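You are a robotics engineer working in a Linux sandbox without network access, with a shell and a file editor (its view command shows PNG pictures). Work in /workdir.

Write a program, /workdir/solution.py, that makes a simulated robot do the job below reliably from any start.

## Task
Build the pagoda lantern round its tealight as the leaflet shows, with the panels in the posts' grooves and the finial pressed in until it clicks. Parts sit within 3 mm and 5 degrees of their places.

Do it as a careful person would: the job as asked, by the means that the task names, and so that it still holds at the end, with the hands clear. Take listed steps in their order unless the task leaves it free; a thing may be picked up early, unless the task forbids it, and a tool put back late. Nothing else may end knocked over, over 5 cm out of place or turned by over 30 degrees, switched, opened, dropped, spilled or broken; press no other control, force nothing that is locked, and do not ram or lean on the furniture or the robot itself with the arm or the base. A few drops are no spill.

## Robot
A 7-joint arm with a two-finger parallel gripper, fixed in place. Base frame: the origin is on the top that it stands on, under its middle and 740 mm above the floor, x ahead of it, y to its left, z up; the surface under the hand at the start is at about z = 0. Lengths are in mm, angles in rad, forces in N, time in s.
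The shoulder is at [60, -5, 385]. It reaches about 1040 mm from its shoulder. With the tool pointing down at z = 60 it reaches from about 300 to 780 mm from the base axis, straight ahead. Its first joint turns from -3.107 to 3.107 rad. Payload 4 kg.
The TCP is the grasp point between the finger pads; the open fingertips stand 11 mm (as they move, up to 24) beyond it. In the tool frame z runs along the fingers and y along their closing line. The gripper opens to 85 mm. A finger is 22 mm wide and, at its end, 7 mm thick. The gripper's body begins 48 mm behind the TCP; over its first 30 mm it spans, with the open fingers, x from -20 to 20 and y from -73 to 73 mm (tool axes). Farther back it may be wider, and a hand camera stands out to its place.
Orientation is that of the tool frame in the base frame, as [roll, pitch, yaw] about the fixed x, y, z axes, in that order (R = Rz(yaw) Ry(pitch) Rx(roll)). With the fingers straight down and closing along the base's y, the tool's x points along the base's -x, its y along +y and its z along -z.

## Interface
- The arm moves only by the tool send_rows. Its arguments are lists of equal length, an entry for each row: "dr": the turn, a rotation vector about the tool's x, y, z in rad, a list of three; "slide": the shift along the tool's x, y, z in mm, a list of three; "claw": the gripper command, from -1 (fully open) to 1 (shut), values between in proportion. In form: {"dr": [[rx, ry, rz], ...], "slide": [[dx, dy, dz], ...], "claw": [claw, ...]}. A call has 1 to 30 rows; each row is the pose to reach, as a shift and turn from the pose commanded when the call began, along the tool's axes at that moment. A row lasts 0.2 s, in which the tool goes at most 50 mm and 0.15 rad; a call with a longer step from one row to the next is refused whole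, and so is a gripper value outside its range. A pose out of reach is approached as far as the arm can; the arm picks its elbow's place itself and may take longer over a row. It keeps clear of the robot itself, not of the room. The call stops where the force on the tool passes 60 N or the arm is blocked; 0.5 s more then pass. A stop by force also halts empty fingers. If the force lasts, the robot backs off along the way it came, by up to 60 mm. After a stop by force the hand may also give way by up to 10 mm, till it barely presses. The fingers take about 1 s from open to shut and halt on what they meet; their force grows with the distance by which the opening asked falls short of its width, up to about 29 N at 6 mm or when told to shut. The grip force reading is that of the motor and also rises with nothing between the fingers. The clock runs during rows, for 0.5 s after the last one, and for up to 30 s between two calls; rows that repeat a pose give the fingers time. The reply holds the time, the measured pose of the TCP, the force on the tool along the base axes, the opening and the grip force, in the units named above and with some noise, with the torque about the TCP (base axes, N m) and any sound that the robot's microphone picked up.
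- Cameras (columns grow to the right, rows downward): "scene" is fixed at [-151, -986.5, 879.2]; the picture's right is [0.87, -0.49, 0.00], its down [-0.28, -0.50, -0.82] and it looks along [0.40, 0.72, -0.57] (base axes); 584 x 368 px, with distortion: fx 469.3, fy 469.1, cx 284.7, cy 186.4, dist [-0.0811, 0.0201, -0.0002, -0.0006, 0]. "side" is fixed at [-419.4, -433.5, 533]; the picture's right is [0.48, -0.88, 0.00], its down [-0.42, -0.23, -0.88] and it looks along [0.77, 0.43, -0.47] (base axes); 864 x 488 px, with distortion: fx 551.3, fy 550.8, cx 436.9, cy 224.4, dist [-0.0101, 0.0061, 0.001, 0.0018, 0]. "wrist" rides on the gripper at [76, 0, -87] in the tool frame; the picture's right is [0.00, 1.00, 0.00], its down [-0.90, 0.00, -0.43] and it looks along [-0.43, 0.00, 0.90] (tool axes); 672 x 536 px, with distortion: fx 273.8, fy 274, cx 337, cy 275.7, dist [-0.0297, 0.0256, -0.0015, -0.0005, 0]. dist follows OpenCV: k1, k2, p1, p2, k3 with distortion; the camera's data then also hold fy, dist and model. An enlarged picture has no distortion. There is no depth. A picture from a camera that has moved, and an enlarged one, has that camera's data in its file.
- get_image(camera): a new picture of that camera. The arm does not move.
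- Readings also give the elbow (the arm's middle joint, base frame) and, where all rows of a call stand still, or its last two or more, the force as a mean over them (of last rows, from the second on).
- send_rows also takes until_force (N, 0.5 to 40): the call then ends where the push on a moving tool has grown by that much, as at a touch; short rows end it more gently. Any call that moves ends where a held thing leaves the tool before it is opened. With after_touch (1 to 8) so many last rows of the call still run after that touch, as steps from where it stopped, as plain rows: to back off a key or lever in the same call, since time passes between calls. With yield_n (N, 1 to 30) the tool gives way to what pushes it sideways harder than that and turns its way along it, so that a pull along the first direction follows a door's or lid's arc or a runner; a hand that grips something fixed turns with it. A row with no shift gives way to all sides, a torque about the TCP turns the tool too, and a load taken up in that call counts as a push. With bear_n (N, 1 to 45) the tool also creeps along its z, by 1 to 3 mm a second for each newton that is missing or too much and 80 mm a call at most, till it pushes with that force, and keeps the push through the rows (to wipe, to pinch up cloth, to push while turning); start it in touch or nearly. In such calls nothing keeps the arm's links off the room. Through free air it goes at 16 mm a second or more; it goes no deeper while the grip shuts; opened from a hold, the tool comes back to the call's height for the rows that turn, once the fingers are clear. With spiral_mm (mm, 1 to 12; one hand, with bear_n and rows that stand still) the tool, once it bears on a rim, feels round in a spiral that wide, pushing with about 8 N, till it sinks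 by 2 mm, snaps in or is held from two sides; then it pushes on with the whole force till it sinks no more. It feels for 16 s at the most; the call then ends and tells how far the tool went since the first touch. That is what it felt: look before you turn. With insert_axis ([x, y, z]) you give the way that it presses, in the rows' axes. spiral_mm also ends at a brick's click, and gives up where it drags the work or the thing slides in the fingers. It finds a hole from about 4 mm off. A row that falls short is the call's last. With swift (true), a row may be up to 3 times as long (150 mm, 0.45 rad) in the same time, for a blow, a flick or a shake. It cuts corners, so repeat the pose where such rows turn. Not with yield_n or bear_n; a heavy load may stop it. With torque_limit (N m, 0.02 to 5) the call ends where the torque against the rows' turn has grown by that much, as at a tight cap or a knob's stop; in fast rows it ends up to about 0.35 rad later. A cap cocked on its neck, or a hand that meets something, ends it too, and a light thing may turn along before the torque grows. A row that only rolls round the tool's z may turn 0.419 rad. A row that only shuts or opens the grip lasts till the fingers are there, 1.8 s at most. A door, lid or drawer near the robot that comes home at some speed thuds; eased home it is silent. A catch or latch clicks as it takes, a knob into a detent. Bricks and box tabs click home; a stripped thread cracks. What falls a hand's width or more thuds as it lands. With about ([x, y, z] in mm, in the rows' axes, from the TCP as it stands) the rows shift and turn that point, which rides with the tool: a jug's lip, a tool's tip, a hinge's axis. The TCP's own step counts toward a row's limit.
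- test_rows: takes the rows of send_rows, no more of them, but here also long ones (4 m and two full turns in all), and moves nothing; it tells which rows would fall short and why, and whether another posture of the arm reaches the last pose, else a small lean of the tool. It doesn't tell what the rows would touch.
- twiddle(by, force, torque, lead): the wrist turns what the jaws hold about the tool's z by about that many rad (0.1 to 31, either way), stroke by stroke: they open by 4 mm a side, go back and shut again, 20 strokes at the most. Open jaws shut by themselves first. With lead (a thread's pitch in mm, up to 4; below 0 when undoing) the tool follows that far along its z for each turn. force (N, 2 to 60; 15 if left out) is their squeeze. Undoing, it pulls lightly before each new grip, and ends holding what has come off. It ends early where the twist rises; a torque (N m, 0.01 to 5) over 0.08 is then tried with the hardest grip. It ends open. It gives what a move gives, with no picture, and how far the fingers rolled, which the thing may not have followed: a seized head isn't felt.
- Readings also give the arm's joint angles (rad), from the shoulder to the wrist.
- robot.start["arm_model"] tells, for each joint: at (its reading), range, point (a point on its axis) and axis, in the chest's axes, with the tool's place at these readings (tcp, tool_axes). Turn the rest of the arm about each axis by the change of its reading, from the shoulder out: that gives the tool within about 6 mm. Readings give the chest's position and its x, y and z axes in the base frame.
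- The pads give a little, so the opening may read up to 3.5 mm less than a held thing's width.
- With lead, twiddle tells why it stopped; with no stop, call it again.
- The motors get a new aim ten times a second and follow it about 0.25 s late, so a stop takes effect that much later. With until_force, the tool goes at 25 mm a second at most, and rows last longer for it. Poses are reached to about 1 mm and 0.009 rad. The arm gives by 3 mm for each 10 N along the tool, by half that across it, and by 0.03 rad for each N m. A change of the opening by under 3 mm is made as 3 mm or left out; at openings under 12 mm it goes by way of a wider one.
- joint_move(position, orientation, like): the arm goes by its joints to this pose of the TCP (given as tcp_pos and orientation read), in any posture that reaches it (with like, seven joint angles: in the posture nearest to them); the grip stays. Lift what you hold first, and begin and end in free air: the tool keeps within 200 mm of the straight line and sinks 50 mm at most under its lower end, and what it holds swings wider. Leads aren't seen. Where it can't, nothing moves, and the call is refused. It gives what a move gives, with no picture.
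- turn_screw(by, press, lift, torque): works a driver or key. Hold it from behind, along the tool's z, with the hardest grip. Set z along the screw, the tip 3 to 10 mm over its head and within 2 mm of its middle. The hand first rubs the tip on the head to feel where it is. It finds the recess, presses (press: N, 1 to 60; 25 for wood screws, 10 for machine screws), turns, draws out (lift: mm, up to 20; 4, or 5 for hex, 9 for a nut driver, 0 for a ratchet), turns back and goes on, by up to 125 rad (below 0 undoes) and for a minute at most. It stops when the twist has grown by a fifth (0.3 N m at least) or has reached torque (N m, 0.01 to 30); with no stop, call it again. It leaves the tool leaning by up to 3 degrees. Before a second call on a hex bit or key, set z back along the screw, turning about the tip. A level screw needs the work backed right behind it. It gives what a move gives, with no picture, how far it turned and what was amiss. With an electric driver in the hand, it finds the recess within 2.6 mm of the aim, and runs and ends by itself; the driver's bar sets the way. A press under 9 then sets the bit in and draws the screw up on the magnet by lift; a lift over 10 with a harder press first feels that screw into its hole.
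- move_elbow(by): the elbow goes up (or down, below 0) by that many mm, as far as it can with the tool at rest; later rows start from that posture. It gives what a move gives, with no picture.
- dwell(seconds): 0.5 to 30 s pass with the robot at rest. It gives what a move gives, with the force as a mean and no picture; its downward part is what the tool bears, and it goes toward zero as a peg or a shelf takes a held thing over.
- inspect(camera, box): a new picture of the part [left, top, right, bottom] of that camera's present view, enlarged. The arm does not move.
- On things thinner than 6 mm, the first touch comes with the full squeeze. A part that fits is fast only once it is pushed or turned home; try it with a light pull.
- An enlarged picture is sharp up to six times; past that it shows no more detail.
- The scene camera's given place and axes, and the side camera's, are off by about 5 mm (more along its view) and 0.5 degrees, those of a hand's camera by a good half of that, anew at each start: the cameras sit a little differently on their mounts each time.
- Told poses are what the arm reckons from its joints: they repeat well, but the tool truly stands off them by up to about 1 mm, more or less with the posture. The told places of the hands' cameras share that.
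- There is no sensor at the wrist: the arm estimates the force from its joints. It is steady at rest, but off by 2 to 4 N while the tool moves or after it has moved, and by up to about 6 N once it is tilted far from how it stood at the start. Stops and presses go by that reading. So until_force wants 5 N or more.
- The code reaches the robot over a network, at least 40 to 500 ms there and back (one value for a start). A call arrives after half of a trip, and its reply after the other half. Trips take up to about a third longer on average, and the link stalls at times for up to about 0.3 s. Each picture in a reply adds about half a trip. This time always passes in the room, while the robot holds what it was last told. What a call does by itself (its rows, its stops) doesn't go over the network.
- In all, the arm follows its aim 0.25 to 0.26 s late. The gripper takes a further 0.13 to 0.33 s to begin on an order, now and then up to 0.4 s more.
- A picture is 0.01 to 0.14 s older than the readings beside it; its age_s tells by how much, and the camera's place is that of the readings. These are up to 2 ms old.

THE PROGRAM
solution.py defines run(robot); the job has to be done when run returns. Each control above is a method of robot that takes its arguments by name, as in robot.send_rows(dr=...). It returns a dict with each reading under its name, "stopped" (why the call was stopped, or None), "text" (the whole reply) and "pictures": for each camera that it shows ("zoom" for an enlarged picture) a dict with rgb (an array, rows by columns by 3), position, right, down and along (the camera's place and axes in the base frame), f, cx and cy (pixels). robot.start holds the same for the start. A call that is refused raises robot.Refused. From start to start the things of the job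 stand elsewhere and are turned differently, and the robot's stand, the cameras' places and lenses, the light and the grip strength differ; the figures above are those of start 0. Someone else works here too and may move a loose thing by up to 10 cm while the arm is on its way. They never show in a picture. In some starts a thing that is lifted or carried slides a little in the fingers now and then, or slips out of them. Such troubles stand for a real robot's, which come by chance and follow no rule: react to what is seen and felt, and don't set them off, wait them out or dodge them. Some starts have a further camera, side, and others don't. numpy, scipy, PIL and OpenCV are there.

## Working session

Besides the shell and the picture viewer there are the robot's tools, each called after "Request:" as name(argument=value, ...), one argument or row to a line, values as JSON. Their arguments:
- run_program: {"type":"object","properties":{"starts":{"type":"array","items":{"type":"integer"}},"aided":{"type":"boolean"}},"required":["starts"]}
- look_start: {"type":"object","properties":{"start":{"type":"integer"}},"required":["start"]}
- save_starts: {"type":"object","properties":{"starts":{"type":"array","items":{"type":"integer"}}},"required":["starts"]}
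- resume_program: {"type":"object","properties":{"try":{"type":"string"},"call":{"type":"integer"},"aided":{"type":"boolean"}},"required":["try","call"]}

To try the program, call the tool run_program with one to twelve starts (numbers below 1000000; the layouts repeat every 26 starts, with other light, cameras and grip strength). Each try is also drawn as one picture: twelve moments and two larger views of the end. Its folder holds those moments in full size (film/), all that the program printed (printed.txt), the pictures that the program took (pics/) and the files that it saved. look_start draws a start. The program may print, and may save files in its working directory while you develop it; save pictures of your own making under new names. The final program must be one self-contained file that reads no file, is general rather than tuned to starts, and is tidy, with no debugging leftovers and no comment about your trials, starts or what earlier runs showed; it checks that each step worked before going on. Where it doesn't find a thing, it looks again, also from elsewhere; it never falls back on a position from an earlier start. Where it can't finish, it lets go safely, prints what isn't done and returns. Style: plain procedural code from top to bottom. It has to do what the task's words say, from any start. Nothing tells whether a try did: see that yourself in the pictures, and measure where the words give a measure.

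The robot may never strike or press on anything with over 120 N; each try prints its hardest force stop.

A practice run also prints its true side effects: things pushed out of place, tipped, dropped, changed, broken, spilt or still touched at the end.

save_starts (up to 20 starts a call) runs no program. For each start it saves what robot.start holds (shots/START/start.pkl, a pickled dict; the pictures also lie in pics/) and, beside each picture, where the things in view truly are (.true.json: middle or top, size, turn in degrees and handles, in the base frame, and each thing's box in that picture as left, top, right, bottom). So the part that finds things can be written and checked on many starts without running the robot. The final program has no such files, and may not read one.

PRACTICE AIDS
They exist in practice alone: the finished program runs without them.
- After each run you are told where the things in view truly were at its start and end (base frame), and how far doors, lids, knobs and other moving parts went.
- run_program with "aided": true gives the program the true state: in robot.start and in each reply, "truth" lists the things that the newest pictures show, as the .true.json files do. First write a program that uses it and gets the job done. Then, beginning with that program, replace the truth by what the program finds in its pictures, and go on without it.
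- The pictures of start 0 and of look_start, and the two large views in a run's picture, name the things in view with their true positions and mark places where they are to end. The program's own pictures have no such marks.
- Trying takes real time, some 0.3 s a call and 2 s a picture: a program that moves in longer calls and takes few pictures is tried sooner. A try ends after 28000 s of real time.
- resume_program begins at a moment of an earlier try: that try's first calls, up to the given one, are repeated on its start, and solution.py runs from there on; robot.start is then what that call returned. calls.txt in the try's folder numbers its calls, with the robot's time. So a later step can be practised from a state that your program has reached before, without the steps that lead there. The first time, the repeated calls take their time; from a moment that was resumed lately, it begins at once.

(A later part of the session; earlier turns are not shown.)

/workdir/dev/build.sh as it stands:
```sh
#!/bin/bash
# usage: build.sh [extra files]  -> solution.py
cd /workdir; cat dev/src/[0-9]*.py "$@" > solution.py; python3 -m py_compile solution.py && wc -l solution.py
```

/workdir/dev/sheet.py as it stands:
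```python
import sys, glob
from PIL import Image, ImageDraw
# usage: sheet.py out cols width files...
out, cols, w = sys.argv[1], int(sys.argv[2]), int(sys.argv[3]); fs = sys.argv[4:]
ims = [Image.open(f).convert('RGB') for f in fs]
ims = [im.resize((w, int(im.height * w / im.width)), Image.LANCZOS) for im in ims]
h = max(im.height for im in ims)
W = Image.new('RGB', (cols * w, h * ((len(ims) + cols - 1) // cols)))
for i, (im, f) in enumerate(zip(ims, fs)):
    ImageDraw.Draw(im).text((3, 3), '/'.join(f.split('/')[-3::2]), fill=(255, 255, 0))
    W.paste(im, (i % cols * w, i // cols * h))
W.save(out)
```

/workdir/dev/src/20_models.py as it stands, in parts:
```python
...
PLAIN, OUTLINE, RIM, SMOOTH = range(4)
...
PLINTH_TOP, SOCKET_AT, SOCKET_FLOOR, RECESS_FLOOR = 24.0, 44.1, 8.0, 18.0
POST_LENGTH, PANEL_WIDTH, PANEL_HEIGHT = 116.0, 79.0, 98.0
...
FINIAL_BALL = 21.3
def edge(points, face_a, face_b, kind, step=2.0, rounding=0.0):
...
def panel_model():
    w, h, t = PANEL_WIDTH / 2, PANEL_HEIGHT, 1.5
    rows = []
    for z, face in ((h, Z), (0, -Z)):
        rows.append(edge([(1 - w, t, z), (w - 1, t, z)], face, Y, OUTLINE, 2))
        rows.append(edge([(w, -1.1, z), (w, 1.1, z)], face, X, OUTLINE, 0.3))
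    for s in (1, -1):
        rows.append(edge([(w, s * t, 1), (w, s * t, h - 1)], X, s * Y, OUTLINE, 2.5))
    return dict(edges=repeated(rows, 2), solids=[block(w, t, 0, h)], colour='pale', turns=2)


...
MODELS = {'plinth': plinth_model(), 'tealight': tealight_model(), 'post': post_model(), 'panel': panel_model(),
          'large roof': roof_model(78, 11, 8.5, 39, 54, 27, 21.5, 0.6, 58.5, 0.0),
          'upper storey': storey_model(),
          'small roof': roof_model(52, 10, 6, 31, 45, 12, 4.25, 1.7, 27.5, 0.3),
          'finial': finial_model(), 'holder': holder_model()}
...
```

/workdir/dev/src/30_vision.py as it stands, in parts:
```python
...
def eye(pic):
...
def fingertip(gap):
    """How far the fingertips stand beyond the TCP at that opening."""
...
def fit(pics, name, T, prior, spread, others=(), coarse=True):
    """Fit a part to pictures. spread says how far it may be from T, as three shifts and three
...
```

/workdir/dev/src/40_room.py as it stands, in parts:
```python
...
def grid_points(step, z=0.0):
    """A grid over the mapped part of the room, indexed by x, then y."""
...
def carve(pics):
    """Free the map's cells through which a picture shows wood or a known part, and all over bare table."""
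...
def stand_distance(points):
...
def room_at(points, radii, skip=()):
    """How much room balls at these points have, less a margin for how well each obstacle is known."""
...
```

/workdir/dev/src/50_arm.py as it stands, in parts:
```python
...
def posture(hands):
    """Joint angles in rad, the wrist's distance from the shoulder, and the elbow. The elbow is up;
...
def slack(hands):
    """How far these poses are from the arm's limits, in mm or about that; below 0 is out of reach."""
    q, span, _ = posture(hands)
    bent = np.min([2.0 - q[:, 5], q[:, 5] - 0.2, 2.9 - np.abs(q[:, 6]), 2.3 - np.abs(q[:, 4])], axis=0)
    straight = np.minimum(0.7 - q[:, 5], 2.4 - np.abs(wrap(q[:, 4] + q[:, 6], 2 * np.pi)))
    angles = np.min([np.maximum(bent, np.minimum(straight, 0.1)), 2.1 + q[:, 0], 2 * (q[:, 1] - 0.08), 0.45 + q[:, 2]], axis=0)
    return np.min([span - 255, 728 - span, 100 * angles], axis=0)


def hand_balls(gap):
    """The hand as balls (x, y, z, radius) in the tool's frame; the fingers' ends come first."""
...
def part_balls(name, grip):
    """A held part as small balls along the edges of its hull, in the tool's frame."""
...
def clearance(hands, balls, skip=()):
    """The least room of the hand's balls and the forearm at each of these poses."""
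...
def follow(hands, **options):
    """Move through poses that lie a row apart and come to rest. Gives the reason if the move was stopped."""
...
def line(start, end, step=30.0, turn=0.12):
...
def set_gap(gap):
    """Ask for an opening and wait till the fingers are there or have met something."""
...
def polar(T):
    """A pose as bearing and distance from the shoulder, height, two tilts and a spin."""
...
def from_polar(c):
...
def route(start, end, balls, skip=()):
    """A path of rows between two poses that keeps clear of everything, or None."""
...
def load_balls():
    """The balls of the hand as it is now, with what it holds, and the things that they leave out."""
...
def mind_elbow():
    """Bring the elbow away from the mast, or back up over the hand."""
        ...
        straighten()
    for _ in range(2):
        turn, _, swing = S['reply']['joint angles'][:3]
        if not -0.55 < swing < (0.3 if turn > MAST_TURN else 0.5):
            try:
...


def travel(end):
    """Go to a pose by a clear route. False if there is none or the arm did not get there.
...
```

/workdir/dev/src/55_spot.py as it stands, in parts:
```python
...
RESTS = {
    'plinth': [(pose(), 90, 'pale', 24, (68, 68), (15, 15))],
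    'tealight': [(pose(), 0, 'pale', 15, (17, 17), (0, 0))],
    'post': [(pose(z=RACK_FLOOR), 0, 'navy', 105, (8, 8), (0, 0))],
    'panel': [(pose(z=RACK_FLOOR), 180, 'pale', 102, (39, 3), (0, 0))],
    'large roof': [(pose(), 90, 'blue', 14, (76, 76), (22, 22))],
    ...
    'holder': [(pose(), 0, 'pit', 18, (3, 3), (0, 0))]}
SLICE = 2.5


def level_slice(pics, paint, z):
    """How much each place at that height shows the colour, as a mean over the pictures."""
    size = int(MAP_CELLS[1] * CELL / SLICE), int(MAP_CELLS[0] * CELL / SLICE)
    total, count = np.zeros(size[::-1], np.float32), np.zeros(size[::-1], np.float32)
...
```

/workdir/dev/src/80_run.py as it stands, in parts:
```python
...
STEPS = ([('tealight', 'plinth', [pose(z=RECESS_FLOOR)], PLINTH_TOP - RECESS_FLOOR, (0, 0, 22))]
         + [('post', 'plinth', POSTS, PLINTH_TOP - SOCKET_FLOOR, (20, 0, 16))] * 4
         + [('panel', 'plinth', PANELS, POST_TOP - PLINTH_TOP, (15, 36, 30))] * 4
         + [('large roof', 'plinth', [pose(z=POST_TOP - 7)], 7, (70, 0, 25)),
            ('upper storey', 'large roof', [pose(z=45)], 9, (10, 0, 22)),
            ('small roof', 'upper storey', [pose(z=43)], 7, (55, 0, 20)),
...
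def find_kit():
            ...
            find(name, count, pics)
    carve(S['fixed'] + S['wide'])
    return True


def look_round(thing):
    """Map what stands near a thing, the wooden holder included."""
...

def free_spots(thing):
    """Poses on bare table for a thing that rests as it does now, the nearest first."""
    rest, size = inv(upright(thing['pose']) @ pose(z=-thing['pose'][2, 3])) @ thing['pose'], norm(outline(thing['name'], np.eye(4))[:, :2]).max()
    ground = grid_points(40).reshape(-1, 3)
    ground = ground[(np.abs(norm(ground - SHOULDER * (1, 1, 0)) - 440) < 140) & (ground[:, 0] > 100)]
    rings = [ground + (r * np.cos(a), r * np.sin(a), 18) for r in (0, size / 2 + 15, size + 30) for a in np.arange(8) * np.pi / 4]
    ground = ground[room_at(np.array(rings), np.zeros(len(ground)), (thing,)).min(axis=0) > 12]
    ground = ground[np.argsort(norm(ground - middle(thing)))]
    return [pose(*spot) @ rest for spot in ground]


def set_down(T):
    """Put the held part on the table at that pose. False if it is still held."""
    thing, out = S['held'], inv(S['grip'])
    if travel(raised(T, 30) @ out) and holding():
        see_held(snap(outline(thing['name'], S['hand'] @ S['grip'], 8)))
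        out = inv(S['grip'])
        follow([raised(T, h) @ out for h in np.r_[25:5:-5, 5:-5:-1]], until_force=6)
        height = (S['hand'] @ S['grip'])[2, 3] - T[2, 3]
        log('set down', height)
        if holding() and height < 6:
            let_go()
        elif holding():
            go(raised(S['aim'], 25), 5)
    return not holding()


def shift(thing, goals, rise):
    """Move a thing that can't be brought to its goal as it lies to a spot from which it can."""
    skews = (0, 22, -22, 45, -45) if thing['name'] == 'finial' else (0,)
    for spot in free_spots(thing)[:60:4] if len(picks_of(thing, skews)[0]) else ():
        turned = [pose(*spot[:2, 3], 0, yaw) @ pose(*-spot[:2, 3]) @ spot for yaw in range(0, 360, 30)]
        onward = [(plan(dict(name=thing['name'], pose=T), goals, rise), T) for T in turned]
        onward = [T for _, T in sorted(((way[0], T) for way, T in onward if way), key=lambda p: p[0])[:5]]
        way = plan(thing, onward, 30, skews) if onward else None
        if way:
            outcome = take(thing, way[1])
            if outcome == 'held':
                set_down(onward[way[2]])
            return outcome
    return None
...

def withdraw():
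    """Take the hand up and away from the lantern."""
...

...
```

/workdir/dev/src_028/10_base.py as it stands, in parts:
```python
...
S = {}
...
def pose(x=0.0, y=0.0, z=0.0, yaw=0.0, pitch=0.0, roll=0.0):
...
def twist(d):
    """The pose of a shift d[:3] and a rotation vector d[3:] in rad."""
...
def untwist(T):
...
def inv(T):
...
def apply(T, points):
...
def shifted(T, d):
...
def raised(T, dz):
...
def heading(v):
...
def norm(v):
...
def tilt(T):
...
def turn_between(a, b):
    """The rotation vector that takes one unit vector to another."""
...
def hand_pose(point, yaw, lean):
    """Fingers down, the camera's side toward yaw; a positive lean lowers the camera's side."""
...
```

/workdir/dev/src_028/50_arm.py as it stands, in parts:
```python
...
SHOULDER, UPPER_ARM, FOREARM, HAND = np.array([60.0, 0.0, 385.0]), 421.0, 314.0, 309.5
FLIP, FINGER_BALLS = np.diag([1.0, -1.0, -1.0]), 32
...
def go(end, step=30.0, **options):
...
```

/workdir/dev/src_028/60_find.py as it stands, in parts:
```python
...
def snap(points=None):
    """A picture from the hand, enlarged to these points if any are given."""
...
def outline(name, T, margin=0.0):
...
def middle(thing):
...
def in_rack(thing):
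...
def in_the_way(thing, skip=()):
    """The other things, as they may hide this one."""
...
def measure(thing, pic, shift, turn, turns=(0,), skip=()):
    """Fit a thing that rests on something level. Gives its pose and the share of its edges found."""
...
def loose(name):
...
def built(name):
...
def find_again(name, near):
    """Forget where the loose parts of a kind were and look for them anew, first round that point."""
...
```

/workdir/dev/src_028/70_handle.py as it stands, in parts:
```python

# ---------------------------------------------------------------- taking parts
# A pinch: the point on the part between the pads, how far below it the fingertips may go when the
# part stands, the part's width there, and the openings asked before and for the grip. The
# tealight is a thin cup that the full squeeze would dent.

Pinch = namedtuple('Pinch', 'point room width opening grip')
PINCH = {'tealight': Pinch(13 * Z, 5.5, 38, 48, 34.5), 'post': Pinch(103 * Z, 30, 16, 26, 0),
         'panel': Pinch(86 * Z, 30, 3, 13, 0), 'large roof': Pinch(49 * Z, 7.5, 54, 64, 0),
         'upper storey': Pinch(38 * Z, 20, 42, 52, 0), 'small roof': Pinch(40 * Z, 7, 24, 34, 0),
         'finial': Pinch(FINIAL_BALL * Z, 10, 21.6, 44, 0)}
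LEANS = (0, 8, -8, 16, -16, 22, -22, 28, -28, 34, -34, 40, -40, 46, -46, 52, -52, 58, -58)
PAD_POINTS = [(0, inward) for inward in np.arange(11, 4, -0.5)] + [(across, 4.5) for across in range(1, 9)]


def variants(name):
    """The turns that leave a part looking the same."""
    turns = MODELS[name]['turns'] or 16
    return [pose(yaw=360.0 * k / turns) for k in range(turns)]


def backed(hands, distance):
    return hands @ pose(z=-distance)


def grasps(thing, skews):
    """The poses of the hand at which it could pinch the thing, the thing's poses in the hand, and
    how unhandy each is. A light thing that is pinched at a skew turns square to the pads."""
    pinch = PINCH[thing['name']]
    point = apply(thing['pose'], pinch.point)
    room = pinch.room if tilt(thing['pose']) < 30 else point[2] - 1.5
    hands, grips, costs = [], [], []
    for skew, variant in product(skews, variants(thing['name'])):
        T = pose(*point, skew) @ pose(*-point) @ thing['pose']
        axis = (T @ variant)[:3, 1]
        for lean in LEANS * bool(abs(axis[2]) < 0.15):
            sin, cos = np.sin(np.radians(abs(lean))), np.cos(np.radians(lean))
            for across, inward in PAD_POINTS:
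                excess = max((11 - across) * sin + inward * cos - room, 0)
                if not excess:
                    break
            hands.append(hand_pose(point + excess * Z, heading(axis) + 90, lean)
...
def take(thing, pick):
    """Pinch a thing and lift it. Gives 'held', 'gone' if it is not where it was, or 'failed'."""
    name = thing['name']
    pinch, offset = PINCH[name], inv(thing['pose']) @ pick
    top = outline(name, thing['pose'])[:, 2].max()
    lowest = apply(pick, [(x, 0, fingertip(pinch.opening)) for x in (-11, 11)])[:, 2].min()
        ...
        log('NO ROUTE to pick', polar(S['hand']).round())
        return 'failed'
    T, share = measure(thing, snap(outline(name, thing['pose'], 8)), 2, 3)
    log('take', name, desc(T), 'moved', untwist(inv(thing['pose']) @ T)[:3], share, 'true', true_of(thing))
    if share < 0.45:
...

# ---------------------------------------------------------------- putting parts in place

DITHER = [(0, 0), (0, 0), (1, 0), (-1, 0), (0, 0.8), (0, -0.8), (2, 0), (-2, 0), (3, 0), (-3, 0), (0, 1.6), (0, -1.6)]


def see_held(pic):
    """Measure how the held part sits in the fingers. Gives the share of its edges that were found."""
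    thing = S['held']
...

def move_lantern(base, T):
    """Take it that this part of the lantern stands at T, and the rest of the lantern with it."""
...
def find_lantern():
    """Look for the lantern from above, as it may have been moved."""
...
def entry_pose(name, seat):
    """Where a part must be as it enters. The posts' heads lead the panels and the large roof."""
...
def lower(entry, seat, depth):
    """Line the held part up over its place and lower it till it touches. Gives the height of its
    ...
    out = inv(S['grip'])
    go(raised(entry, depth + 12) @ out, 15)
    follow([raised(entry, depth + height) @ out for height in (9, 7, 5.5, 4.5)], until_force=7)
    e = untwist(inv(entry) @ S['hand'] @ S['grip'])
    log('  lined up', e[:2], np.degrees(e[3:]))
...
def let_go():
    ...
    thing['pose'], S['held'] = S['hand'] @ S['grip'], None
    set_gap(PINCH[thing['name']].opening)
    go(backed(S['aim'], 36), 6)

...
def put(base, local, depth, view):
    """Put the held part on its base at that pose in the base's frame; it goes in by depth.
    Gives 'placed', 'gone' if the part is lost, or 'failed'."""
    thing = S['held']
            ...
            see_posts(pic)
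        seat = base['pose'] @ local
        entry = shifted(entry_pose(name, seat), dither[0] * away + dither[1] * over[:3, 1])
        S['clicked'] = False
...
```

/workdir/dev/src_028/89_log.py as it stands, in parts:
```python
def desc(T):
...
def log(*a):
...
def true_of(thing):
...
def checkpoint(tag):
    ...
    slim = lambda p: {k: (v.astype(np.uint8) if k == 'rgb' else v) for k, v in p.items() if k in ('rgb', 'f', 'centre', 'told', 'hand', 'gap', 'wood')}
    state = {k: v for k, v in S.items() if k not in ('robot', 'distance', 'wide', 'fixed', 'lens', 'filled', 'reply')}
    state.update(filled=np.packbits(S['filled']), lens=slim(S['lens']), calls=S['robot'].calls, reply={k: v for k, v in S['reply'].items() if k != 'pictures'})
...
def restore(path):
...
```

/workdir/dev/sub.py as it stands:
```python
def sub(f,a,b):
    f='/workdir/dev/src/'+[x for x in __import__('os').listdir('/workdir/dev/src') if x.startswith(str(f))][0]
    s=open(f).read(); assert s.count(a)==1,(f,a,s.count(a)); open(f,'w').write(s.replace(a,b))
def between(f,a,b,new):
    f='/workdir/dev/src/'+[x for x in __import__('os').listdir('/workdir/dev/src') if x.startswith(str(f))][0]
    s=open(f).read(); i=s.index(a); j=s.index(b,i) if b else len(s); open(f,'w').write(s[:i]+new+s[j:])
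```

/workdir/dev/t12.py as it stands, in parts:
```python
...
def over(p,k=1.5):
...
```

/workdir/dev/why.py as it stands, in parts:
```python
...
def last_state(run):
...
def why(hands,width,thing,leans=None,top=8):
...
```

```bash
cd /workdir; python3 - <<'E'
exec(open('/workdir/dev/sub.py').read())
sub(50,"0.45 + q[:, 2]]","0.65 + q[:, 2]]")
sub(50,"if not -0.55 < swing < (0.3 if turn > MAST_TURN else 0.5):","if swing > (0.3 if turn > MAST_TURN else 0.5) or (swing < -0.5 and turn < 1):")
between(70,"# ---------------------------------------------------------------- taking parts","# ---------------------------------------------------------------- putting parts",'''# ---------------------------------------------------------------- taking parts
# A pinch: the point on the part between the pads, how far toward the part's foot the fingertips
# may go from there, the part's width, the openings asked before and for the grip, the turn of the
# closing line from the part's y, and how far short of its seat the part is let go. The tealight
# is a thin cup that the full squeeze would dent.

Pinch = namedtuple('Pinch', 'point room width opening grip turn short', defaults=(0, 0, 0))
PINCH = {'tealight': Pinch(13 * Z, 5.5, 38, 48, 34.5), 'post': Pinch(103 * Z, 30, 16, 26),
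         'panel': Pinch(86 * Z, 30, 3, 13), 'large roof': Pinch(49 * Z, 7.5, 54, 64),
         'upper storey': Pinch(38 * Z, 20, 42, 52), 'small roof': Pinch(40 * Z, 7, 24, 34),
         'finial': Pinch(FINIAL_BALL * Z, 10, 21.6, 44, short=3)}
SKEW_PINCH = {'upper storey': Pinch(38 * Z, 20, 58, 68), 'finial': PINCH['finial']}
FALLEN_PINCH = {'post': Pinch(70 * Z, 30, 16, 26), 'panel': Pinch(84 * Z, 30, PANEL_WIDTH, 85, turn=90, short=45)}
LENGTH = {'post': POST_LENGTH, 'panel': PANEL_HEIGHT, 'upper storey': 50}  # of parts whose ends are alike
LEANS = (0, 8, -8, 16, -16, 22, -22, 28, -28, 34, -34, 40, -40, 46, -46, 52, -52, 58, -58)
PAD_POINTS = np.array([(0, inward) for inward in np.arange(11, 4, -0.5)] + [(s * across, 4.5) for across in range(1, 9) for s in (1, -1)])
Way = namedtuple('Way', 'cost thing pose pinch pick goal')


def variants(name):
    """The turns that leave a part looking the same."""
    turns = MODELS[name]['turns'] or 16
    return [pose(yaw=360.0 * k / turns) for k in range(turns)]


def end_for_end(name, T):
    return T @ pose(z=LENGTH[name], roll=180)


def backed(hands, distance):
    return hands @ pose(z=-distance)


def overreach(hand, down, room):
    """By how much the fingertips pass the room in that direction, for each of the pad points."""
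    x, _, z = down @ hand[:3, :3]
    return np.maximum(11 * abs(x) - PAD_POINTS[:, 0] * x + PAD_POINTS[:, 1] * z - room, 0)


def grasps(name, T, pinch, skews=(0,)):
    """The poses of the hand at which it could pinch a part at T, the part's poses in the hand, and
    how unhandy each is. A part that is pinched at a skew is taken to turn square to the pads."""
    point = apply(T, pinch.point)
    axes = np.array([(T @ variant @ pose(yaw=pinch.turn))[:3, 1] for variant in variants(name)])
    axes = axes[np.abs(axes[:, 2]) < min(np.abs(axes[:, 2]).min() + 0.2, 0.72)]
    hands, grips, costs = [], [], []
    for skew, axis, lean in product(skews, axes, LEANS):
        roll = -np.degrees(np.arcsin(axis[2]))
        hand = pose(*point, heading(axis) + 90 + skew, 0, 180 + roll) @ pose(pitch=-lean)
        table = overreach(hand, -Z, point[2] - min(1.5, point[2] - 2) - abs(axis[2]) * (pinch.width / 2 + 10))
        foot = overreach(hand, -T[:3, 2], pinch.room)
        best = np.argmin(10 * table + foot)
        across, inward = PAD_POINTS[best]
        hands.append(raised(hand, max(table[best], foot[best] * (tilt(T) < 30))) @ pose(-across, 0, inward - fingertip(pinch.width)))
        grips.append(inv(hands[-1]) @ pose(*point, skew) @ pose(*-point) @ T)
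        costs.append(0.3 * abs(lean) + 0.5 * abs(skew) + 0.5 * abs(roll))
    return np.array(hands).reshape(-1, 4, 4), np.array(grips).reshape(-1, 4, 4), np.array(costs)


def trouble(hands, thing, pinch, rise):
    """How awkward it is to work on the thing at each of these poses and to leave; infinite where it can't be done."""
    cost = np.full(len(hands), np.inf)
    stages = [hands, backed(hands, 25), backed(hands, 50), pose(z=rise) @ hands]
    reach = np.min([slack(stage) for stage in stages], axis=0)
    good, balls = (reach > 0) & (hands[:, 2, 2] < 0), hand_balls(pinch.opening)
    if good.any():
        tips = np.vstack([balls[:FINGER_BALLS], hand_balls(pinch.width)[:FINGER_BALLS]])
        fingers = np.min([clearance(stage[good], tips, (thing,)) for stage in stages], axis=0)
        body = np.min([clearance(stage[good], balls[FINGER_BALLS:], (thing,)) for stage in stages], axis=0)
        spin = np.degrees(np.abs(posture(hands[good])[0][:, 6]))
        cost[good] = np.where((fingers > 0.3) & (body > 2), 0.4 * np.maximum(30 - reach[good], 0) + 0.02 * spin
                              + np.maximum(16 - body, 0) + np.maximum(6 - fingers, 0), np.inf)
    return cost


def place_trouble(goals, grips, thing, pinch, rise):
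    """The same for putting the thing down, by grip and goal. A view along a long part shows it poorly."""
    hands = (pose(z=pinch.short) @ np.array(goals)[None] @ inv(grips)[:, None])
    cost, level = np.full(hands.shape[:2], np.inf), np.abs(hands[..., 2, 1]) < 0.2
    hands = hands[level]
    if len(hands):
        slant = np.degrees(np.arccos(np.clip(-hands[:, 2, 2], -1, 1)))
        end_on = (thing['name'] in ('post', 'panel')) & (hands[:, 2, 0] > 0.5)
        cost[level] = trouble(hands, thing, pinch, rise) + 0.3 * slant + 0.3 * np.maximum(slant - 60, 0) + 12 * end_on
    return cost


def holds_on(thing, skewed=False):
    """The ways to take a thing where it is: its pose, a pinch, and the hand's poses, grips and costs."""
    name, poses = thing['name'], [thing['pose']]
    pinches = [(PINCH[name], (0,))]
    if name in LENGTH and tilt(thing['pose']) > 45:
        poses.append(end_for_end(name, thing['pose']))
        pinches += [(FALLEN_PINCH[name], (0,))] if name in FALLEN_PINCH else []
    if skewed and name in SKEW_PINCH:
        pinches.append((SKEW_PINCH[name], (11, -11, 22, -22, 33, -33, 45, -45)))
    holds = []
    for T, (pinch, skews) in product(poses, pinches):
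        picks, grips, cost = grasps(name, T, pinch, skews)
        if len(picks):
            cost += trouble(picks, thing, pinch, 30 if in_rack(thing) else 8) + 8 * (pinch is not PINCH[name])
            for failed in thing.get('failed', ()):
                cost += 25 * (norm((picks[:, :3, :3] - failed[:3, :3]).reshape(-1, 9)) < 0.45)
            good = cost < np.inf
            holds += [(T, pinch, picks[good], grips[good], cost[good])] * bool(good.any())
    return holds


def plan(thing, holds, goals, rise):
    """The best way to bring a thing to one of the goals, or None."""
    ways = []
    for T, pinch, picks, grips, cost in holds:
        cost = cost[:, None] + place_trouble(goals, grips, thing, pinch, rise)
        pick, goal = np.unravel_index(cost.argmin(), cost.shape)
        if cost[pick, goal] < np.inf:
            ways.append(Way(cost[pick, goal], thing, T, pinch, picks[pick], goal))
            log('plan', thing['name'], 'cost', cost[pick, goal], 'pick', polar(picks[pick]).round(), 'place', polar(goals[goal] @ inv(grips[pick])).round())
    return min(ways, key=lambda way: way.cost, default=None)


def squared(name, pinch, grip):
    """The pose in the hand that a part has taken as the pads shut on it, unless it has jammed askew."""
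    point = apply(grip, pinch.point)
    axis = max(((grip @ variant @ pose(yaw=pinch.turn))[:3, 1] for variant in variants(name)), key=lambda a: a[1])
    jammed = name == 'upper storey' and S['gap'] > PINCH[name].width + 2
    return pose(point[0], 0, point[2]) @ twist(np.r_[0, 0, 0, turn_between(axis, Y) * (not jammed)]) @ pose(*-point) @ grip


def pinching(name, pinch):
    return max(PINCH[name].width - 4, 1.2) < S['gap'] < pinch.width + 2 and S['reply']['grasp_force'] > 2.5


def holding():
    """Whether the part is still between the fingers. One that is not is let out of the reckoning."""
    thing = S['held']
    if thing is not None and not pinching(thing['name'], S['pinch']):
        log('LOST', thing['name'], desc(S['hand']), 'true', true_of(thing))
        thing['pose'], S['held'] = S['hand'] @ S['grip'], None
    return S['held'] is not None


def lift():
    """Draw the held part up till it is clear of what it stood in, or as far as the stand allows."""
    thing, start = S['held'], S['aim']
    up = (start @ S['grip'])[:3, 2] if 3 < tilt(start @ S['grip']) < 40 else Z
    rises = np.r_[4:25:4, 30:120:8]
    hands, balls = np.array([shifted(start, rise * up) for rise in rises]), load_balls()[0]
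    under = (stand_distance(apply(start, balls[:, :3]) + rises[:, None, None] * up) - balls[:, 3]).min(axis=1) < 5
    free = (clearance(hands, part_balls(thing['name'], S['grip']), (thing,)) > 7) & (rises >= 16)
    follow(hands[:min(free.argmax() + 1 if free.any() else 7, max(under.argmax(), 1) if under.any() else len(hands))])


def take(way):
    """Pinch a thing and lift it. Gives 'held', 'gone' if it is not where it was, or 'failed'."""
    _, thing, T, pinch, pick, _ = way
    name, offset, thing['pose'] = thing['name'], inv(T) @ pick, T
    top = outline(name, T)[:, 2].max()
    lowest = apply(pick, [(x, 0, fingertip(pinch.opening)) for x in (-11, 11)])[:, 2].min()
    back = min((top + 10 - lowest) / -pick[2, 2], 50)
    thing.setdefault('failed', []).append(pick)
    set_gap(pinch.opening)
    if not travel(backed(pick, back)):
        log('NO ROUTE to pick', polar(S['hand']).round())
        return 'failed'
    T, share = measure(thing, snap(outline(name, T, 8)), 2, 3)
    log('take', name, desc(T), 'moved', untwist(inv(thing['pose']) @ T)[:3], share, 'true', true_of(thing))
    if share < 0.45:
        return 'gone'
    thing['pose'] = T
    pick = T @ offset
    go(backed(pick, back))
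    stopped = follow(np.concatenate([line(S['aim'], backed(pick, 5), 5), line(backed(pick, 5), pick, 1.7)]), until_force=8)
    if not stopped or norm(S['hand'][:3, 3] - pick[:3, 3]) < 2:
        set_gap(pinch.grip)
        log('gap', S['gap'], S['reply']['grasp_force'], untwist(inv(pick) @ S['hand'])[:3])
        if pinching(name, pinch):
            S.update(held=thing, pinch=pinch, grip=squared(name, pinch, inv(S['hand']) @ T))
            thing['failed'] = []
            lift()
            return 'held' if holding() else 'gone'
    log('TAKE FAILED', stopped, untwist(inv(pick) @ S['hand'])[:3])
    set_gap(pinch.opening)
    go(backed(pick, back), 10)
    return 'failed'


''')
between(70,"DITHER = [","def move_lantern(",'''DITHER = [(0, 0), (0, 0), (0, 0), (1, 0), (-1, 0), (0, 0.8), (0, -0.8), (2, 0), (-2, 0), (3, 0), (-3, 0), (0, 1.6), (0, -1.6)]


def see_held(pic, felt=False):
    """Measure how the held part sits in the fingers, in which it may have slid down, unless the height
    of its foot was felt. Gives whether it was seen where it was thought to be."""
    thing = S['held']
    name, expected = thing['name'], S['hand'] @ S['grip']
    frame = pose(*apply(expected, S['pinch'].point * (not felt)), heading(S['hand'][:3, 1]) - 90)
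    squeezed = S['hand'] @ np.diag([1, min(S['gap'] / PINCH[name].width, 1), 1, 1]) @ S['grip']
    tries = [(0, (2, 0.3, 0.5, 0.3, 2, 0.4))] if felt else [(slide, (0.5, 0.3, 2, 0.3, 0.8, 0.4)) for slide in (0, -5, -10, -15)]
    tries.append((0, (3, 0.5, 0.6 if felt else 6, 0.5, 7, 1)))
    fits = [fit([pic], name, raised(squeezed, slide), raised(frame, slide), spread, in_the_way(thing)) for slide, spread in tries]
    best = np.argmax([found[1] for found in fits] - np.r_[0, [0.02] * (len(fits) - 2), 0.1])
    T, share = fits[best][0] @ inv(squeezed) @ expected, fits[best][1]
    d = untwist(inv(frame) @ T @ inv(expected) @ frame)
    log('held', name, d[:3], np.degrees(d[3:]), share, np.array([found[1] for found in fits]))
    if share > 0.45:
        S['grip'], thing['pose'] = inv(S['hand']) @ T, T
    return share > 0.45 and abs(d[2]) < 2


''')
sub(70,'''    go(raised(entry, depth + 12) @ out, 15)
    follow([raised(entry, depth + height) @ out for height in (9, 7, 5.5, 4.5)], until_force=7)
''','''    above = max((S['aim'] @ S['grip'])[2, 3] - entry[2, 3] - depth, 12)
    go(raised(entry, depth + above) @ out, 15)
    follow([raised(entry, depth + height) @ out for height in np.r_[above - 4:10:-4, 9, 7, 5.5, 4.5]], until_force=7)
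''')
sub(70,'''    set_gap(PINCH[thing['name']].opening)
    go(backed''','''    set_gap(S['pinch'].opening)
    go(backed''')
sub(70,'''    name = thing['name']
    for dither in DITHER:
''','''    name, doubt, felt = thing['name'], False, False
    for dither in DITHER:
''')
sub(70,"        see_held(pic)\n        if not see_base","        doubt |= not see_held(pic, felt)\n        if not see_base")
between(70,"        seat = base['pose'] @ local\n","    else:\n        return 'failed'\n    return {True",'''        feeling = doubt and not felt
        seat, on_rim = base['pose'] @ local, 5 * feeling * over[:3, 1]
        entry = shifted(entry_pose(name, seat), dither[0] * away + dither[1] * over[:3, 1])
        S['clicked'] = False
        height = lower(shifted(entry, on_rim), shifted(seat, on_rim), depth)
        if not holding():
            break
        if not feeling and height < (depth - 2.5 if felt else max(depth - 10, 2.5)):
            let_go()
            break
        log('MISSED', name, height, 'feeling' * feeling)
        doubt, felt = True, feeling or height > depth - 2.5
        if felt:
            S['grip'] = inv(S['hand']) @ raised(S['hand'] @ S['grip'], depth - height)
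        go(raised(S['aim'], 10 if felt else 10 + depth - height), 3)
''')
sub(70,'''    """Put the held part on its base at that pose in the base's frame; it goes in by depth.
    Gives''','''    """Put the held part on its base at that pose in the base's frame; it goes in by depth. Where its
    height in the fingers is in doubt, its foot is first set on the rim to feel that.
    Gives''')
between(80,"def free_spots(","def withdraw(",'''def free_spots(thing):
    """Points on bare table with room for a thing, the nearest first."""
    size = norm(np.ptp(outline(thing['name'], np.eye(4)), axis=0)[:2 if 'roof' in thing['name'] else 3]) / 2
    ground = grid_points(40).reshape(-1, 3)
    ground = ground[(np.abs(norm(ground - SHOULDER * (1, 1, 0)) - 440) < 140) & (ground[:, 0] > 100)]
    rings = [ground + (r * np.cos(a), r * np.sin(a), 18) for r in (0, size / 2 + 15, size + 30) for a in np.arange(8) * np.pi / 4]
    ground = ground[room_at(np.array(rings), np.zeros(len(ground)), (thing,)).min(axis=0) > 12]
    return ground[np.argsort(norm(ground - middle(thing)))]


def rests_at(name, spot):
    """The poses in which a part can rest on that spot."""
    return [pose(*spot, yaw) @ rest for rest in LIES[name] for yaw in range(0, 360, 30)]


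def alike(name, poses):
    """Those poses and the ones that look the same."""
    poses = poses + [end_for_end(name, T) for T in poses if name in LENGTH]
    return [T @ variant for T in poses for variant in variants(name)]


def set_down(T):
    """Put the held part on the table at that pose. False if it is still held."""
    thing, out = S['held'], inv(S['grip'])
    if travel(raised(T, 30) @ out) and holding():
        see_held(snap(outline(thing['name'], S['hand'] @ S['grip'], 8)))
        out = inv(S['grip'])
        follow([raised(T, h) @ out for h in np.r_[25:5:-5, 5:-8:-1]], until_force=6)
        height = (S['hand'] @ S['grip'])[2, 3] - T[2, 3]
        log('set down', height)
        if holding() and height < 10:
            let_go()
            thing['pose'] = T
        elif holding():
            go(raised(S['aim'], 25), 5)
    return not holding()


def shift(thing, goals, rise):
    """Move a thing that can't be brought to its goal as it lies to a spot from which it can."""
    name, holds = thing['name'], holds_on(thing, True)
    for spot in free_spots(thing)[:60:4] if holds else ():
        there = [dict(name=name, pose=T) for T in rests_at(name, spot)]
        onward = sorted(filter(None, (plan(other, holds_on(other), goals, rise) for other in there)), key=lambda way: way.cost)
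        onward = alike(name, [way.thing['pose'] for way in onward if way.cost < onward[0].cost + 25][:8])
        way = plan(thing, holds, onward, 30) if onward else None
        if way:
            outcome = take(way)
            if outcome == 'held':
                set_down(onward[way.goal])
            return outcome
    return None


def put_back(thing):
    """Set the held part down on a free spot."""
    for spot in free_spots(thing)[:40:4]:
        poses = alike(thing['name'], rests_at(thing['name'], spot))
        cost = place_trouble(poses, S['grip'][None], thing, S['pinch'], 30)[0]
        if not holding() or (cost.min() < np.inf and set_down(poses[cost.argmin()])):
            break


def build(name, base_name, places, depth, view):
    """Take one part of a kind and put it in one of the places that are still empty."""
    base = built(base_name)[0]
    places = [local for local in places if all(norm((base['pose'] @ local - other['pose'])[:3, 3]) > 15 for other in built(name))]
    options = [local @ variant for local in places for variant in variants(name)]
    thing, looked, rise = None, False, depth + view[2]
    for _ in range(8):
        if not loose(name) and not find_again(name, None):
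            return False
        if name in ('tealight', 'finial') and not looked:
            looked = True
            look_round(loose(name)[0])
        goals = [base['pose'] @ option for option in options]
        parts = [part for part in loose(name) if part is thing] or loose(name)
        way = min(filter(None, (plan(part, holds_on(part), goals, rise) for part in parts)), key=lambda way: way.cost, default=None)
        if not way and not looked:
            looked = True
            look_round(parts[0])
            look_round(base)
            continue
        thing = way.thing if way else parts[0]
        outcome = take(way) if way else shift(thing, goals, rise)
        if outcome is None:
            return False
        if way and outcome == 'held':
            outcome = put(base, options[way.goal], depth, view)
        if outcome == 'placed':
            thing['built'] = True
            return True
        if holding():
            put_back(thing)
            if holding():
                return False
        if outcome == 'gone':
            find_again(name, middle(thing) * (1, 1, 0))
    return False


def site_trouble(T):
    """How awkward the worst of the lantern's lower parts is to place with the plinth at T."""
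    worst = 0
    for name, _, places, depth, view in STEPS[1], STEPS[5], STEPS[9]:
        _, grips, cost = grasps(name, np.eye(4), PINCH[name])
        cost = cost[:, None] + place_trouble([T @ local for local in places], grips, dict(name=name), PINCH[name], depth + view[2])
        worst = max(worst, cost.min(axis=0).max())
    return worst


def fingertip_poses(point, leans):
    """Poses of the shut hand that have its lowest corner level with the point and its tips round it."""
    bearing = heading(point - SHOULDER)
    return np.array([hand_pose(point + 11 * np.sin(np.radians(abs(lean))) * Z, bearing + spin, lean) @ pose(z=-fingertip(0))
                     for lean in leans for spin in (0, 30, -30, 60, -60, 90, -90, 120, -120, 150, -150)])


def make_room(plinth):
    """Where the robot's stand leaves no room to build, slide the plinth a little, by a fingertip in its recess."""
    everything, S['things'] = S['things'], [thing for thing in S['things'] if thing is not plinth]
    rim = apply(plinth['pose'], [(x, y, 20) for x in (-68, 0, 68) for y in (-68, 0, 68)])
    now, best = site_trouble(plinth['pose']), None
    for distance in (40, 80, 120):
        moves = [pose(yaw=a)[:3, 0] * distance for a in range(0, 360, 20)] if now > 45 and not best else ()
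        moves = [d for d in moves if room_at(np.vstack([rim + d / 2, rim + d]), np.zeros(18)).min() > 12]
        best = min(filter(lambda p: p[0] < min(now - 20, 80), ((site_trouble(shifted(plinth['pose'], d)), d) for d in moves)),
                   key=lambda p: p[0], default=best)
    S['things'] = everything
    log('site', now, best)
    if best:
        d = best[1] * (1 + 10 / norm(best[1]))
        hands = fingertip_poses(apply(plinth['pose'], (RECESS_FLOOR + 1.5) * Z), (0, 12, -12, 22, -22, 30, -30))
        cost = sum(trouble(pose(*end) @ hands, plinth, Pinch(Z, 0, 0, 0), 30) for end in (0 * d, d))
        set_gap(0)
        if cost.min() < np.inf and travel(raised(hands[cost.argmin()], 25)):
            go(hands[cost.argmin()], 4, until_force=7)
            go(shifted(S['aim'], d), 4, until_force=12)
            go(raised(S['aim'], 30), 6)
            plinth['pose'] = shifted(plinth['pose'], best[1])
        set_gap(85)
        find_lantern()


''')
sub(80,'''    carve(S['fixed'] + S['wide'])
    return True''','''    carve(S['fixed'] + S['wide'])
    make_room(built('plinth')[0])
    return True''')
sub(55,"SLICE = 2.5\n",'''SLICE = 2.5
# The poses in which a part rests on bare table.
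LIES = {'tealight': [pose(), pose(-8, 0, 19, pitch=90)], 'post': [pose(), pose(-58, 0, 8, pitch=90)],
        'panel': [pose(0, 49, 1.5, roll=90)], 'large roof': [pose()], 'upper storey': [pose(), pose(-25, 0, 21, pitch=90)],
        'small roof': [pose()], 'finial': [RESTS['finial'][0][0]]}
''')
sub(20,"rows.append(edge([(w, -1.1, z), (w, 1.1, z)], face, X, OUTLINE, 0.3))","rows.append(edge([(w, -1.0, z), (w, 1.0, z)], face, X, OUTLINE, 0.12))")
E
cat > dev/t15.py <<'E'
exec(open('/workdir/dev/why.py').read())
import time
for run in sorted(glob.glob('runs/02[3-8]_start*')):
    f=glob.glob(run+'/state_1_*')
    if not f: continue
    restore(f[0]); pl=built('plinth')[0]; S['things']=[t for t in S['things'] if t is not pl]
    t=time.time(); print(run[5:],desc(pl['pose'])[[0,1,5]],round(site_trouble(pl['pose']),1),round(time.time()-t,2))
E
python3 dev/t15.py
```

```text
023_start4 [326.51 165.73  24.5 ] 9.6 0.16
023_start7 [320.54 135.83  16.28] 13.4 0.18
024_start0 [426.07 152.28  84.61] 5.6 0.19
024_start1 [182.87 223.95  -3.5 ] 22.1 0.15
024_start10 [460.19  69.26  47.29] 5.3 0.22
024_start2 [348.12 152.86  11.16] 9.4 0.17
024_start3 [428.52  20.16  -0.09] 9.7 0.17
024_start6 [348.01 103.63   5.31] 9.6 0.16
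024_start8 [447.82 141.86  40.4 ] 5.6 0.17
024_start9 [357.91 143.12   9.62] 9.5 0.16
026_start10 [460.25  69.21  47.28] 5.3 0.2
026_start2 [348.06 152.87  11.06] 9.4 0.15
027_start11 [ 38.89 293.9   49.06] inf 0.13
027_start12 [416.15 178.5   74.86] 5.4 0.2
027_start13 [465.49  43.95  54.03] 9.3 0.21
027_start14 [159.01 332.79  -4.35] 9.5 0.15
027_start15 [356.4  181.75  44.26] 9.5 0.17
027_start16 [237.51 195.47  24.46] 13.4 0.16
027_start17 [208.54 244.12  55.36] 17.3 0.16
027_start18 [358.43  -9.13  -2.5 ] 12.4 0.17
028_start19 [282.01 182.89  76.11] 11.2 0.16
028_start20 [101.41 375.43  79.1 ] 7.9 0.15
028_start21 [412.74 248.28  73.55] 5.3 0.2
028_start23 [ 376.55 -137.15   33.23] 8.9 0.18
028_start24 [512.12  58.71  18.18] 2.3 0.17
028_start3 [428.44  20.29  -0.07] 9.7 0.2
028_start5 [395.78  25.14  25.54] 9.4 0.18
028_start6 [348.08 103.65   5.29] 9.7 0.17
```

```bash
cd /workdir; cat > dev/t16.py <<'E'
exec(open('/workdir/dev/why.py').read())
import time
real_log=log
for run,T in (('028_start5',pose(29,-158,0,66)),('028_start23',None),('027_start12',None)):
    last_state(run); th=loose('upper storey')
    if not th: th=[dict(name='upper storey',pose=T)]; S['things']+=th
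    th=th[0]; base=built('large roof')[0]; goals=[base['pose']@pose(z=45)@v for v in variants('upper storey')]
    print(run,[len(h[2]) for h in holds_on(th,True)])
    way=plan(th,holds_on(th),goals,31)
    if not way:
        def take(w):
            real_log('TAKE',w.cost,polar(w.pick).round(),w.pinch.width); global WAY; WAY=w; return 'x'
        log=lambda *a:None
        t=time.time(); shift(th,goals,31); print(time.time()-t); way=WAY; log=real_log
    S['gap']=way.pinch.opening; S['claw']=1-S['gap']/42.5
    r=route(S['hand'],backed(way.pick,25),*load_balls()); print('route',None if r is None else len(r))
    S.update(held=th,pinch=way.pinch,grip=inv(way.pick)@th['pose'],aim=way.pick,hand=way.pick,gap=45,claw=1)
    def follow(h,**k): print('lift',(h[-1]-S['aim'])[:3,3]); S['aim']=S['hand']=h[-1]
    lift(); r=route(S['hand'],from_polar(np.array([(0,450,300,0,0,0.)]))[0],*load_balls()); print('route out',None if r is None else len(r))
restore(glob.glob('runs/027_start11/state_1_*')[0])
set_gap=lambda g:None
def travel(T): print('travel',polar(T).round(),route(S['hand'],T,*load_balls()) is not None); return False
find_lantern=lambda:None
t=time.time(); make_room(built('plinth')[0]); print(time.time()-t)
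E
python3 dev/t16.py
```

```text
028_start5 [2]
TAKE 63.56220717823768 [-100.  165.   45.  -18.   29.   31.] 58
1.7861988544464111
route 34
lift [ 0.  0. 12.]
route out 34
028_start23 [29, 177]
plan upper storey cost 12.648122730523205 pick [102. 315.  50.  -0.   0. -29.] place [-23. 346. 211.   0.  -0. -33.]
route 28
lift [ 0.  0. 16.]
route out 31
027_start12 [3, 6]
plan upper storey cost 28.269943635112735 pick [ 61. 178.  49.  23.  16. -55.] place [ 26. 401. 210.  18.  21. -41.]
route 20
lift [ 0.  0. 12.]
route out 24
site inf (np.float64(14.066087965158964), array([37.59, 13.68,  0.  ]))
travel [ 92. 301.  72.  25.  16. -58.] True
1.5893757343292236
```

```bash
cd /workdir; dev/build.sh; python3 -m pyflakes solution.py 2>/dev/null | head
```

```text
1895 solution.py
```

Request:
run_program(
  starts=[5,11],
  aided=true,
)

```text
start 5: the program crashed; ended at 334 s after 130 calls; force stops 0; side effects: none; picture: runs/029_start5/film.png
truly, at the start (base frame, mm): lantern plinth middle [396.0, 25.0, 12.0], turned 116.0 degrees; battery tealight middle [180.0, 53.0, 17.0], turned -168.0 degrees; grooved post middle [570.0, -351.0, 66.0], turned 135.0 degrees; fretwork panel middle [672.0, -227.0, 57.0], turned 135.0 degrees; grooved post middle [532.0, -313.0, 66.0], turned 135.0 degrees; fretwork panel middle [593.0, -148.0, 57.0], turned 135.0 degrees; grooved post middle [494.0, -274.0, 66.0], turned 135.0 degrees; fretwork panel middle [616.0, -284.0, 57.0], turned 135.0 degrees; grooved post middle [455.0, -236.0, 66.0], turned 135.0 degrees; fretwork panel middle [537.0, -204.0, 57.0], turned 135.0 degrees; large roof middle [231.0, 231.0, 27.0], turned 127.0 degrees; small roof middle [23.0, 331.0, 23.0], turned -25.0 degrees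; brass finial middle [280.0, 102.0, 10.0], turned 128.0 degrees
truly, at the end (base frame, mm): lantern plinth middle [396.0, 25.0, 12.0], turned 116.0 degrees; battery tealight middle [396.0, 25.0, 35.0], turned 172.0 degrees; grooved post middle [570.0, -351.0, 66.0], turned 135.0 degrees; fretwork panel middle [672.0, -227.0, 57.0], turned 135.0 degrees; grooved post middle [532.0, -313.0, 66.0], turned 135.0 degrees; fretwork panel middle [593.0, -148.0, 57.0], turned 135.0 degrees; grooved post middle [494.0, -274.0, 66.0], turned 135.0 degrees; fretwork panel middle [616.0, -284.0, 57.0], turned 135.0 degrees; grooved post middle [455.0, -236.0, 66.0], turned 135.0 degrees; fretwork panel middle [537.0, -204.0, 57.0], turned 135.0 degrees; large roof middle [231.0, 231.0, 27.0], turned 127.0 degrees; upper storey middle [29.0, -158.0, 25.0], turned -114.0 degrees; small roof middle [23.0, 331.0, 23.0], turned -25.0 degrees; brass finial middle [280.0, 102.0, 10.0], turned 128.0 degrees
Traceback (most recent call last):
  File "solution.py", line 1810, in run
    undone = finish(STEPS) if find_kit() else 'plinth not found'
             ~~~~~~^^^^^^^
  File "solution.py", line 1800, in finish
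    checkpoint(len([t for t in S['things'] if t.get('built')]))  # dev
    ~~~~~~~~~~^^^^^^^^^^^^^^^^^^^^^^^^^^^^^^^^^^^^^^^^^^^^^^^^^
  File "solution.py", line 1865, in checkpoint
    pickle.dump(state, gzip.open('state_%s_%d.pkl.gz' % (tag, S['robot'].calls), 'wb', 1))
    ~~~~~~~~~~~^^^^^^^^^^^^^^^^^^^^^^^^^^^^^^^^^^^^^^^^^^^^^^^^^^^^^^^^^^^^^^^^^^^^^^^^^^^
_pickle.PicklingError: Can't pickle <class '<run_path>.Pinch'>: import of module '<run_path>' failed

start 11: the program crashed; ended at 346 s after 165 calls; force stops 0; side effects: none; picture: runs/029_start11/film.png
truly, at the start (base frame, mm): lantern plinth middle [39.0, 294.0, 12.0], turned 49.0 degrees; battery tealight middle [258.0, 230.0, 17.0], turned 2.0 degrees; grooved post middle [245.0, 601.0, 66.0], turned -90.0 degrees; fretwork panel middle [85.0, 586.0, 57.0], turned -90.0 degrees; grooved post middle [245.0, 547.0, 66.0], turned -90.0 degrees; fretwork panel middle [85.0, 474.0, 57.0], turned -90.0 degrees; grooved post middle [245.0, 493.0, 66.0], turned -90.0 degrees; fretwork panel middle [165.0, 586.0, 57.0], turned -90.0 degrees; grooved post middle [245.0, 439.0, 66.0], turned -90.0 degrees; fretwork panel middle [165.0, 474.0, 57.0], turned -90.0 degrees; large roof middle [408.0, 87.0, 27.0], turned -93.0 degrees; upper storey middle [159.0, 107.0, 25.0], turned -177.0 degrees; small roof middle [65.0, -270.0, 23.0], turned -112.0 degrees; brass finial middle [243.0, 186.0, 10.0], turned 142.0 degrees; leaflet middle [490.0, 423.0, 133.0], turned -92.0 degrees
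truly, at the end (base frame, mm): lantern plinth middle [48.0, 295.0, 12.0], turned 49.0 degrees; battery tealight middle [48.0, 295.0, 35.0], turned -16.0 degrees; grooved post middle [245.0, 601.0, 66.0], turned -90.0 degrees; fretwork panel middle [85.0, 586.0, 57.0], turned -90.0 degrees; grooved post middle [245.0, 547.0, 66.0], turned -90.0 degrees; fretwork panel middle [85.0, 474.0, 57.0], turned -90.0 degrees; grooved post middle [245.0, 493.0, 66.0], turned -90.0 degrees; fretwork panel middle [165.0, 586.0, 57.0], turned -90.0 degrees; grooved post middle [245.0, 439.0, 66.0], turned -90.0 degrees; fretwork panel middle [165.0, 474.0, 57.0], turned -90.0 degrees; large roof middle [408.0, 87.0, 27.0], turned -93.0 degrees; upper storey middle [159.0, 107.0, 25.0], turned -177.0 degrees; small roof middle [65.0, -270.0, 23.0], turned -112.0 degrees; brass finial middle [243.0, 186.0, 10.0], turned 142.0 degrees; leaflet middle [490.0, 423.0, 133.0], turned -92.0 degrees
Traceback (most recent call last):
  File "solution.py", line 1810, in run
    undone = finish(STEPS) if find_kit() else 'plinth not found'
             ~~~~~~^^^^^^^
  File "solution.py", line 1800, in finish
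    checkpoint(len([t for t in S['things'] if t.get('built')]))  # dev
    ~~~~~~~~~~^^^^^^^^^^^^^^^^^^^^^^^^^^^^^^^^^^^^^^^^^^^^^^^^^
  File "solution.py", line 1865, in checkpoint
    pickle.dump(state, gzip.open('state_%s_%d.pkl.gz' % (tag, S['robot'].calls), 'wb', 1))
    ~~~~~~~~~~~^^^^^^^^^^^^^^^^^^^^^^^^^^^^^^^^^^^^^^^^^^^^^^^^^^^^^^^^^^^^^^^^^^^^^^^^^^^
_pickle.PicklingError: Can't pickle <class '<run_path>.Pinch'>: import of module '<run_path>' failed
```

```bash
cd /workdir; sed -i "s/'lens', 'filled', 'reply')}/'lens', 'filled', 'reply', 'pinch')}/" dev/src/89_log.py; grep -A6 site runs/029_start11/log.txt | cut -c1-200; n=$(grep site runs/029_start11/log.txt | sed 's/\[\([0-9]*\).*/\1/'); awk -v n=$n '$1>n && $1<n+16' runs/029_start11/joints.txt; grep -E "^ *($((n+5))|$((n+6))|$((n+7))|$((n+8)))[ :.]" runs/029_start11/calls.txt | cut -c1-300; grep -h held runs/029*/log.txt
```

```text
[117 248 26] site inf (np.float64(14.649275499621446), array([37.59, 13.68,  0.  ]))
[137 293 28] lantern [ 79.71 309.62  -0.16  -0.01   0.08  49.02] 0.2
[138 293 29] lantern [ 46.82 295.29  -0.25   0.01  -0.03  49.  ] 1.0
[142 300 29] examine holder [185.  127.5   0. ] -> [185.63 130.42  -0.05   0.     0.    21.56] 0.24
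[143 300 30] examine holder [147.5 300.    0. ] -> [142.35 297.87   0.04  -0.    -0.    72.41] 0.13
[144 300 30] examine holder [135.  212.5   0. ] -> [135.72 211.34   0.02  -0.     0.    22.17] 0.17
[145 300 31] examine holder [337.5 175.    0. ] -> [343.03 177.97   0.04  -0.     0.    59.93] 0.31
118 send_rows [269. 168. 228.] [ 0.    0.43 -0.36  2.17 -0.28  0.85  2.4 ] 0.0 32.0
119 send_rows [286. 182. 228.] [ 0.56  0.26 -0.14  2.25  0.06  0.63  1.79] 0.0 32.3
120 send_rows [193. 263. 204.] [ 1.12  0.33  0.03  2.28 -0.01  0.54  0.56] 0.0 32.4
121 send_rows [117. 292. 187.] [ 1.45  0.37  0.1   2.29 -0.07  0.48 -0.21] 0.0 31.6
122 send_rows [ 49. 300. 154.] [ 1.34  0.52 -0.23  2.26  0.07  0.44 -1.02] 0.0 32.1
123 send_rows [ 48. 300.  71.] [ 1.    0.96 -0.4   1.99 -0.01  0.64 -0.7 ] 0.0 31.6
124 send_rows [ 49. 300.  46.] [ 1.01  1.02 -0.38  1.98  0.    0.59 -0.69] 0.0 32.2
125 send_rows [ 62. 305.  46.] [ 0.98  1.03 -0.38  1.94  0.01  0.63 -0.67] 0.0 32.0
126 send_rows [ 62. 306.  76.] [ 0.98  0.96 -0.39  1.96 -0.    0.69 -0.68] 0.0 31.9
127 send_rows [ 62. 306.  76.] [ 0.98  0.96 -0.39  1.96 -0.    0.69 -0.68] 84.9 0.3
128 send_rows [ 70. 318. 176.] [ 1.19  0.44 -0.34  2.29  0.18  0.38 -0.69] 84.9 0.2
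129 send_rows [ 86. 340. 200.] [ 0.72  0.49 -0.74  2.26  0.28  0.4   0.  ] 84.9 0.0
130 move_elbow [ 86. 340. 200.] [ 0.99  0.41 -0.37  2.26 -0.21  0.39  0.49] 84.9 0.1
131 send_rows [106. 361. 226.] [ 0.52  0.48 -0.78  2.23 -0.14  0.39  1.22] 84.9 0.1
132 move_elbow [106. 361. 225.] [ 0.8   0.39 -0.39  2.24 -0.58  0.47  1.66] 84.9 0.0
122 265.6 s send_rows
123 267.6 s send_rows
124 270.2 s send_rows
125 272.1 s send_rows
[159 332 33] held tealight [-0.18 -0.08  0.21] [0.08 0.04 0.03] 0.82 [0.82 0.82 0.32 0.38 0.82]
[124 317 28] held tealight [-1.07  0.02  0.46] [ 0.02 -0.11 -0.  ] 0.78 [0.78 0.78 0.22 0.23 0.81]
```

```bash
cd /workdir; ls runs/029_start11/pics/*.png | tail -n 14 | xargs -n1 basename | tr '\n' ' '; f=$(ls runs/029_start11/pics/*_wrist.png | tail -n 2); python3 dev/sheet.py out/b.png 2 600 $f
```

```text
144_wrist.png 145_zoom.png 167_wrist.png 168_zoom.png 169_zoom.png 173_wrist.png 174_zoom.png 175_zoom.png 176_zoom.png 177_zoom.png 178_zoom.png 182_zoom.png 192_zoom.png 199_zoom.png 
```

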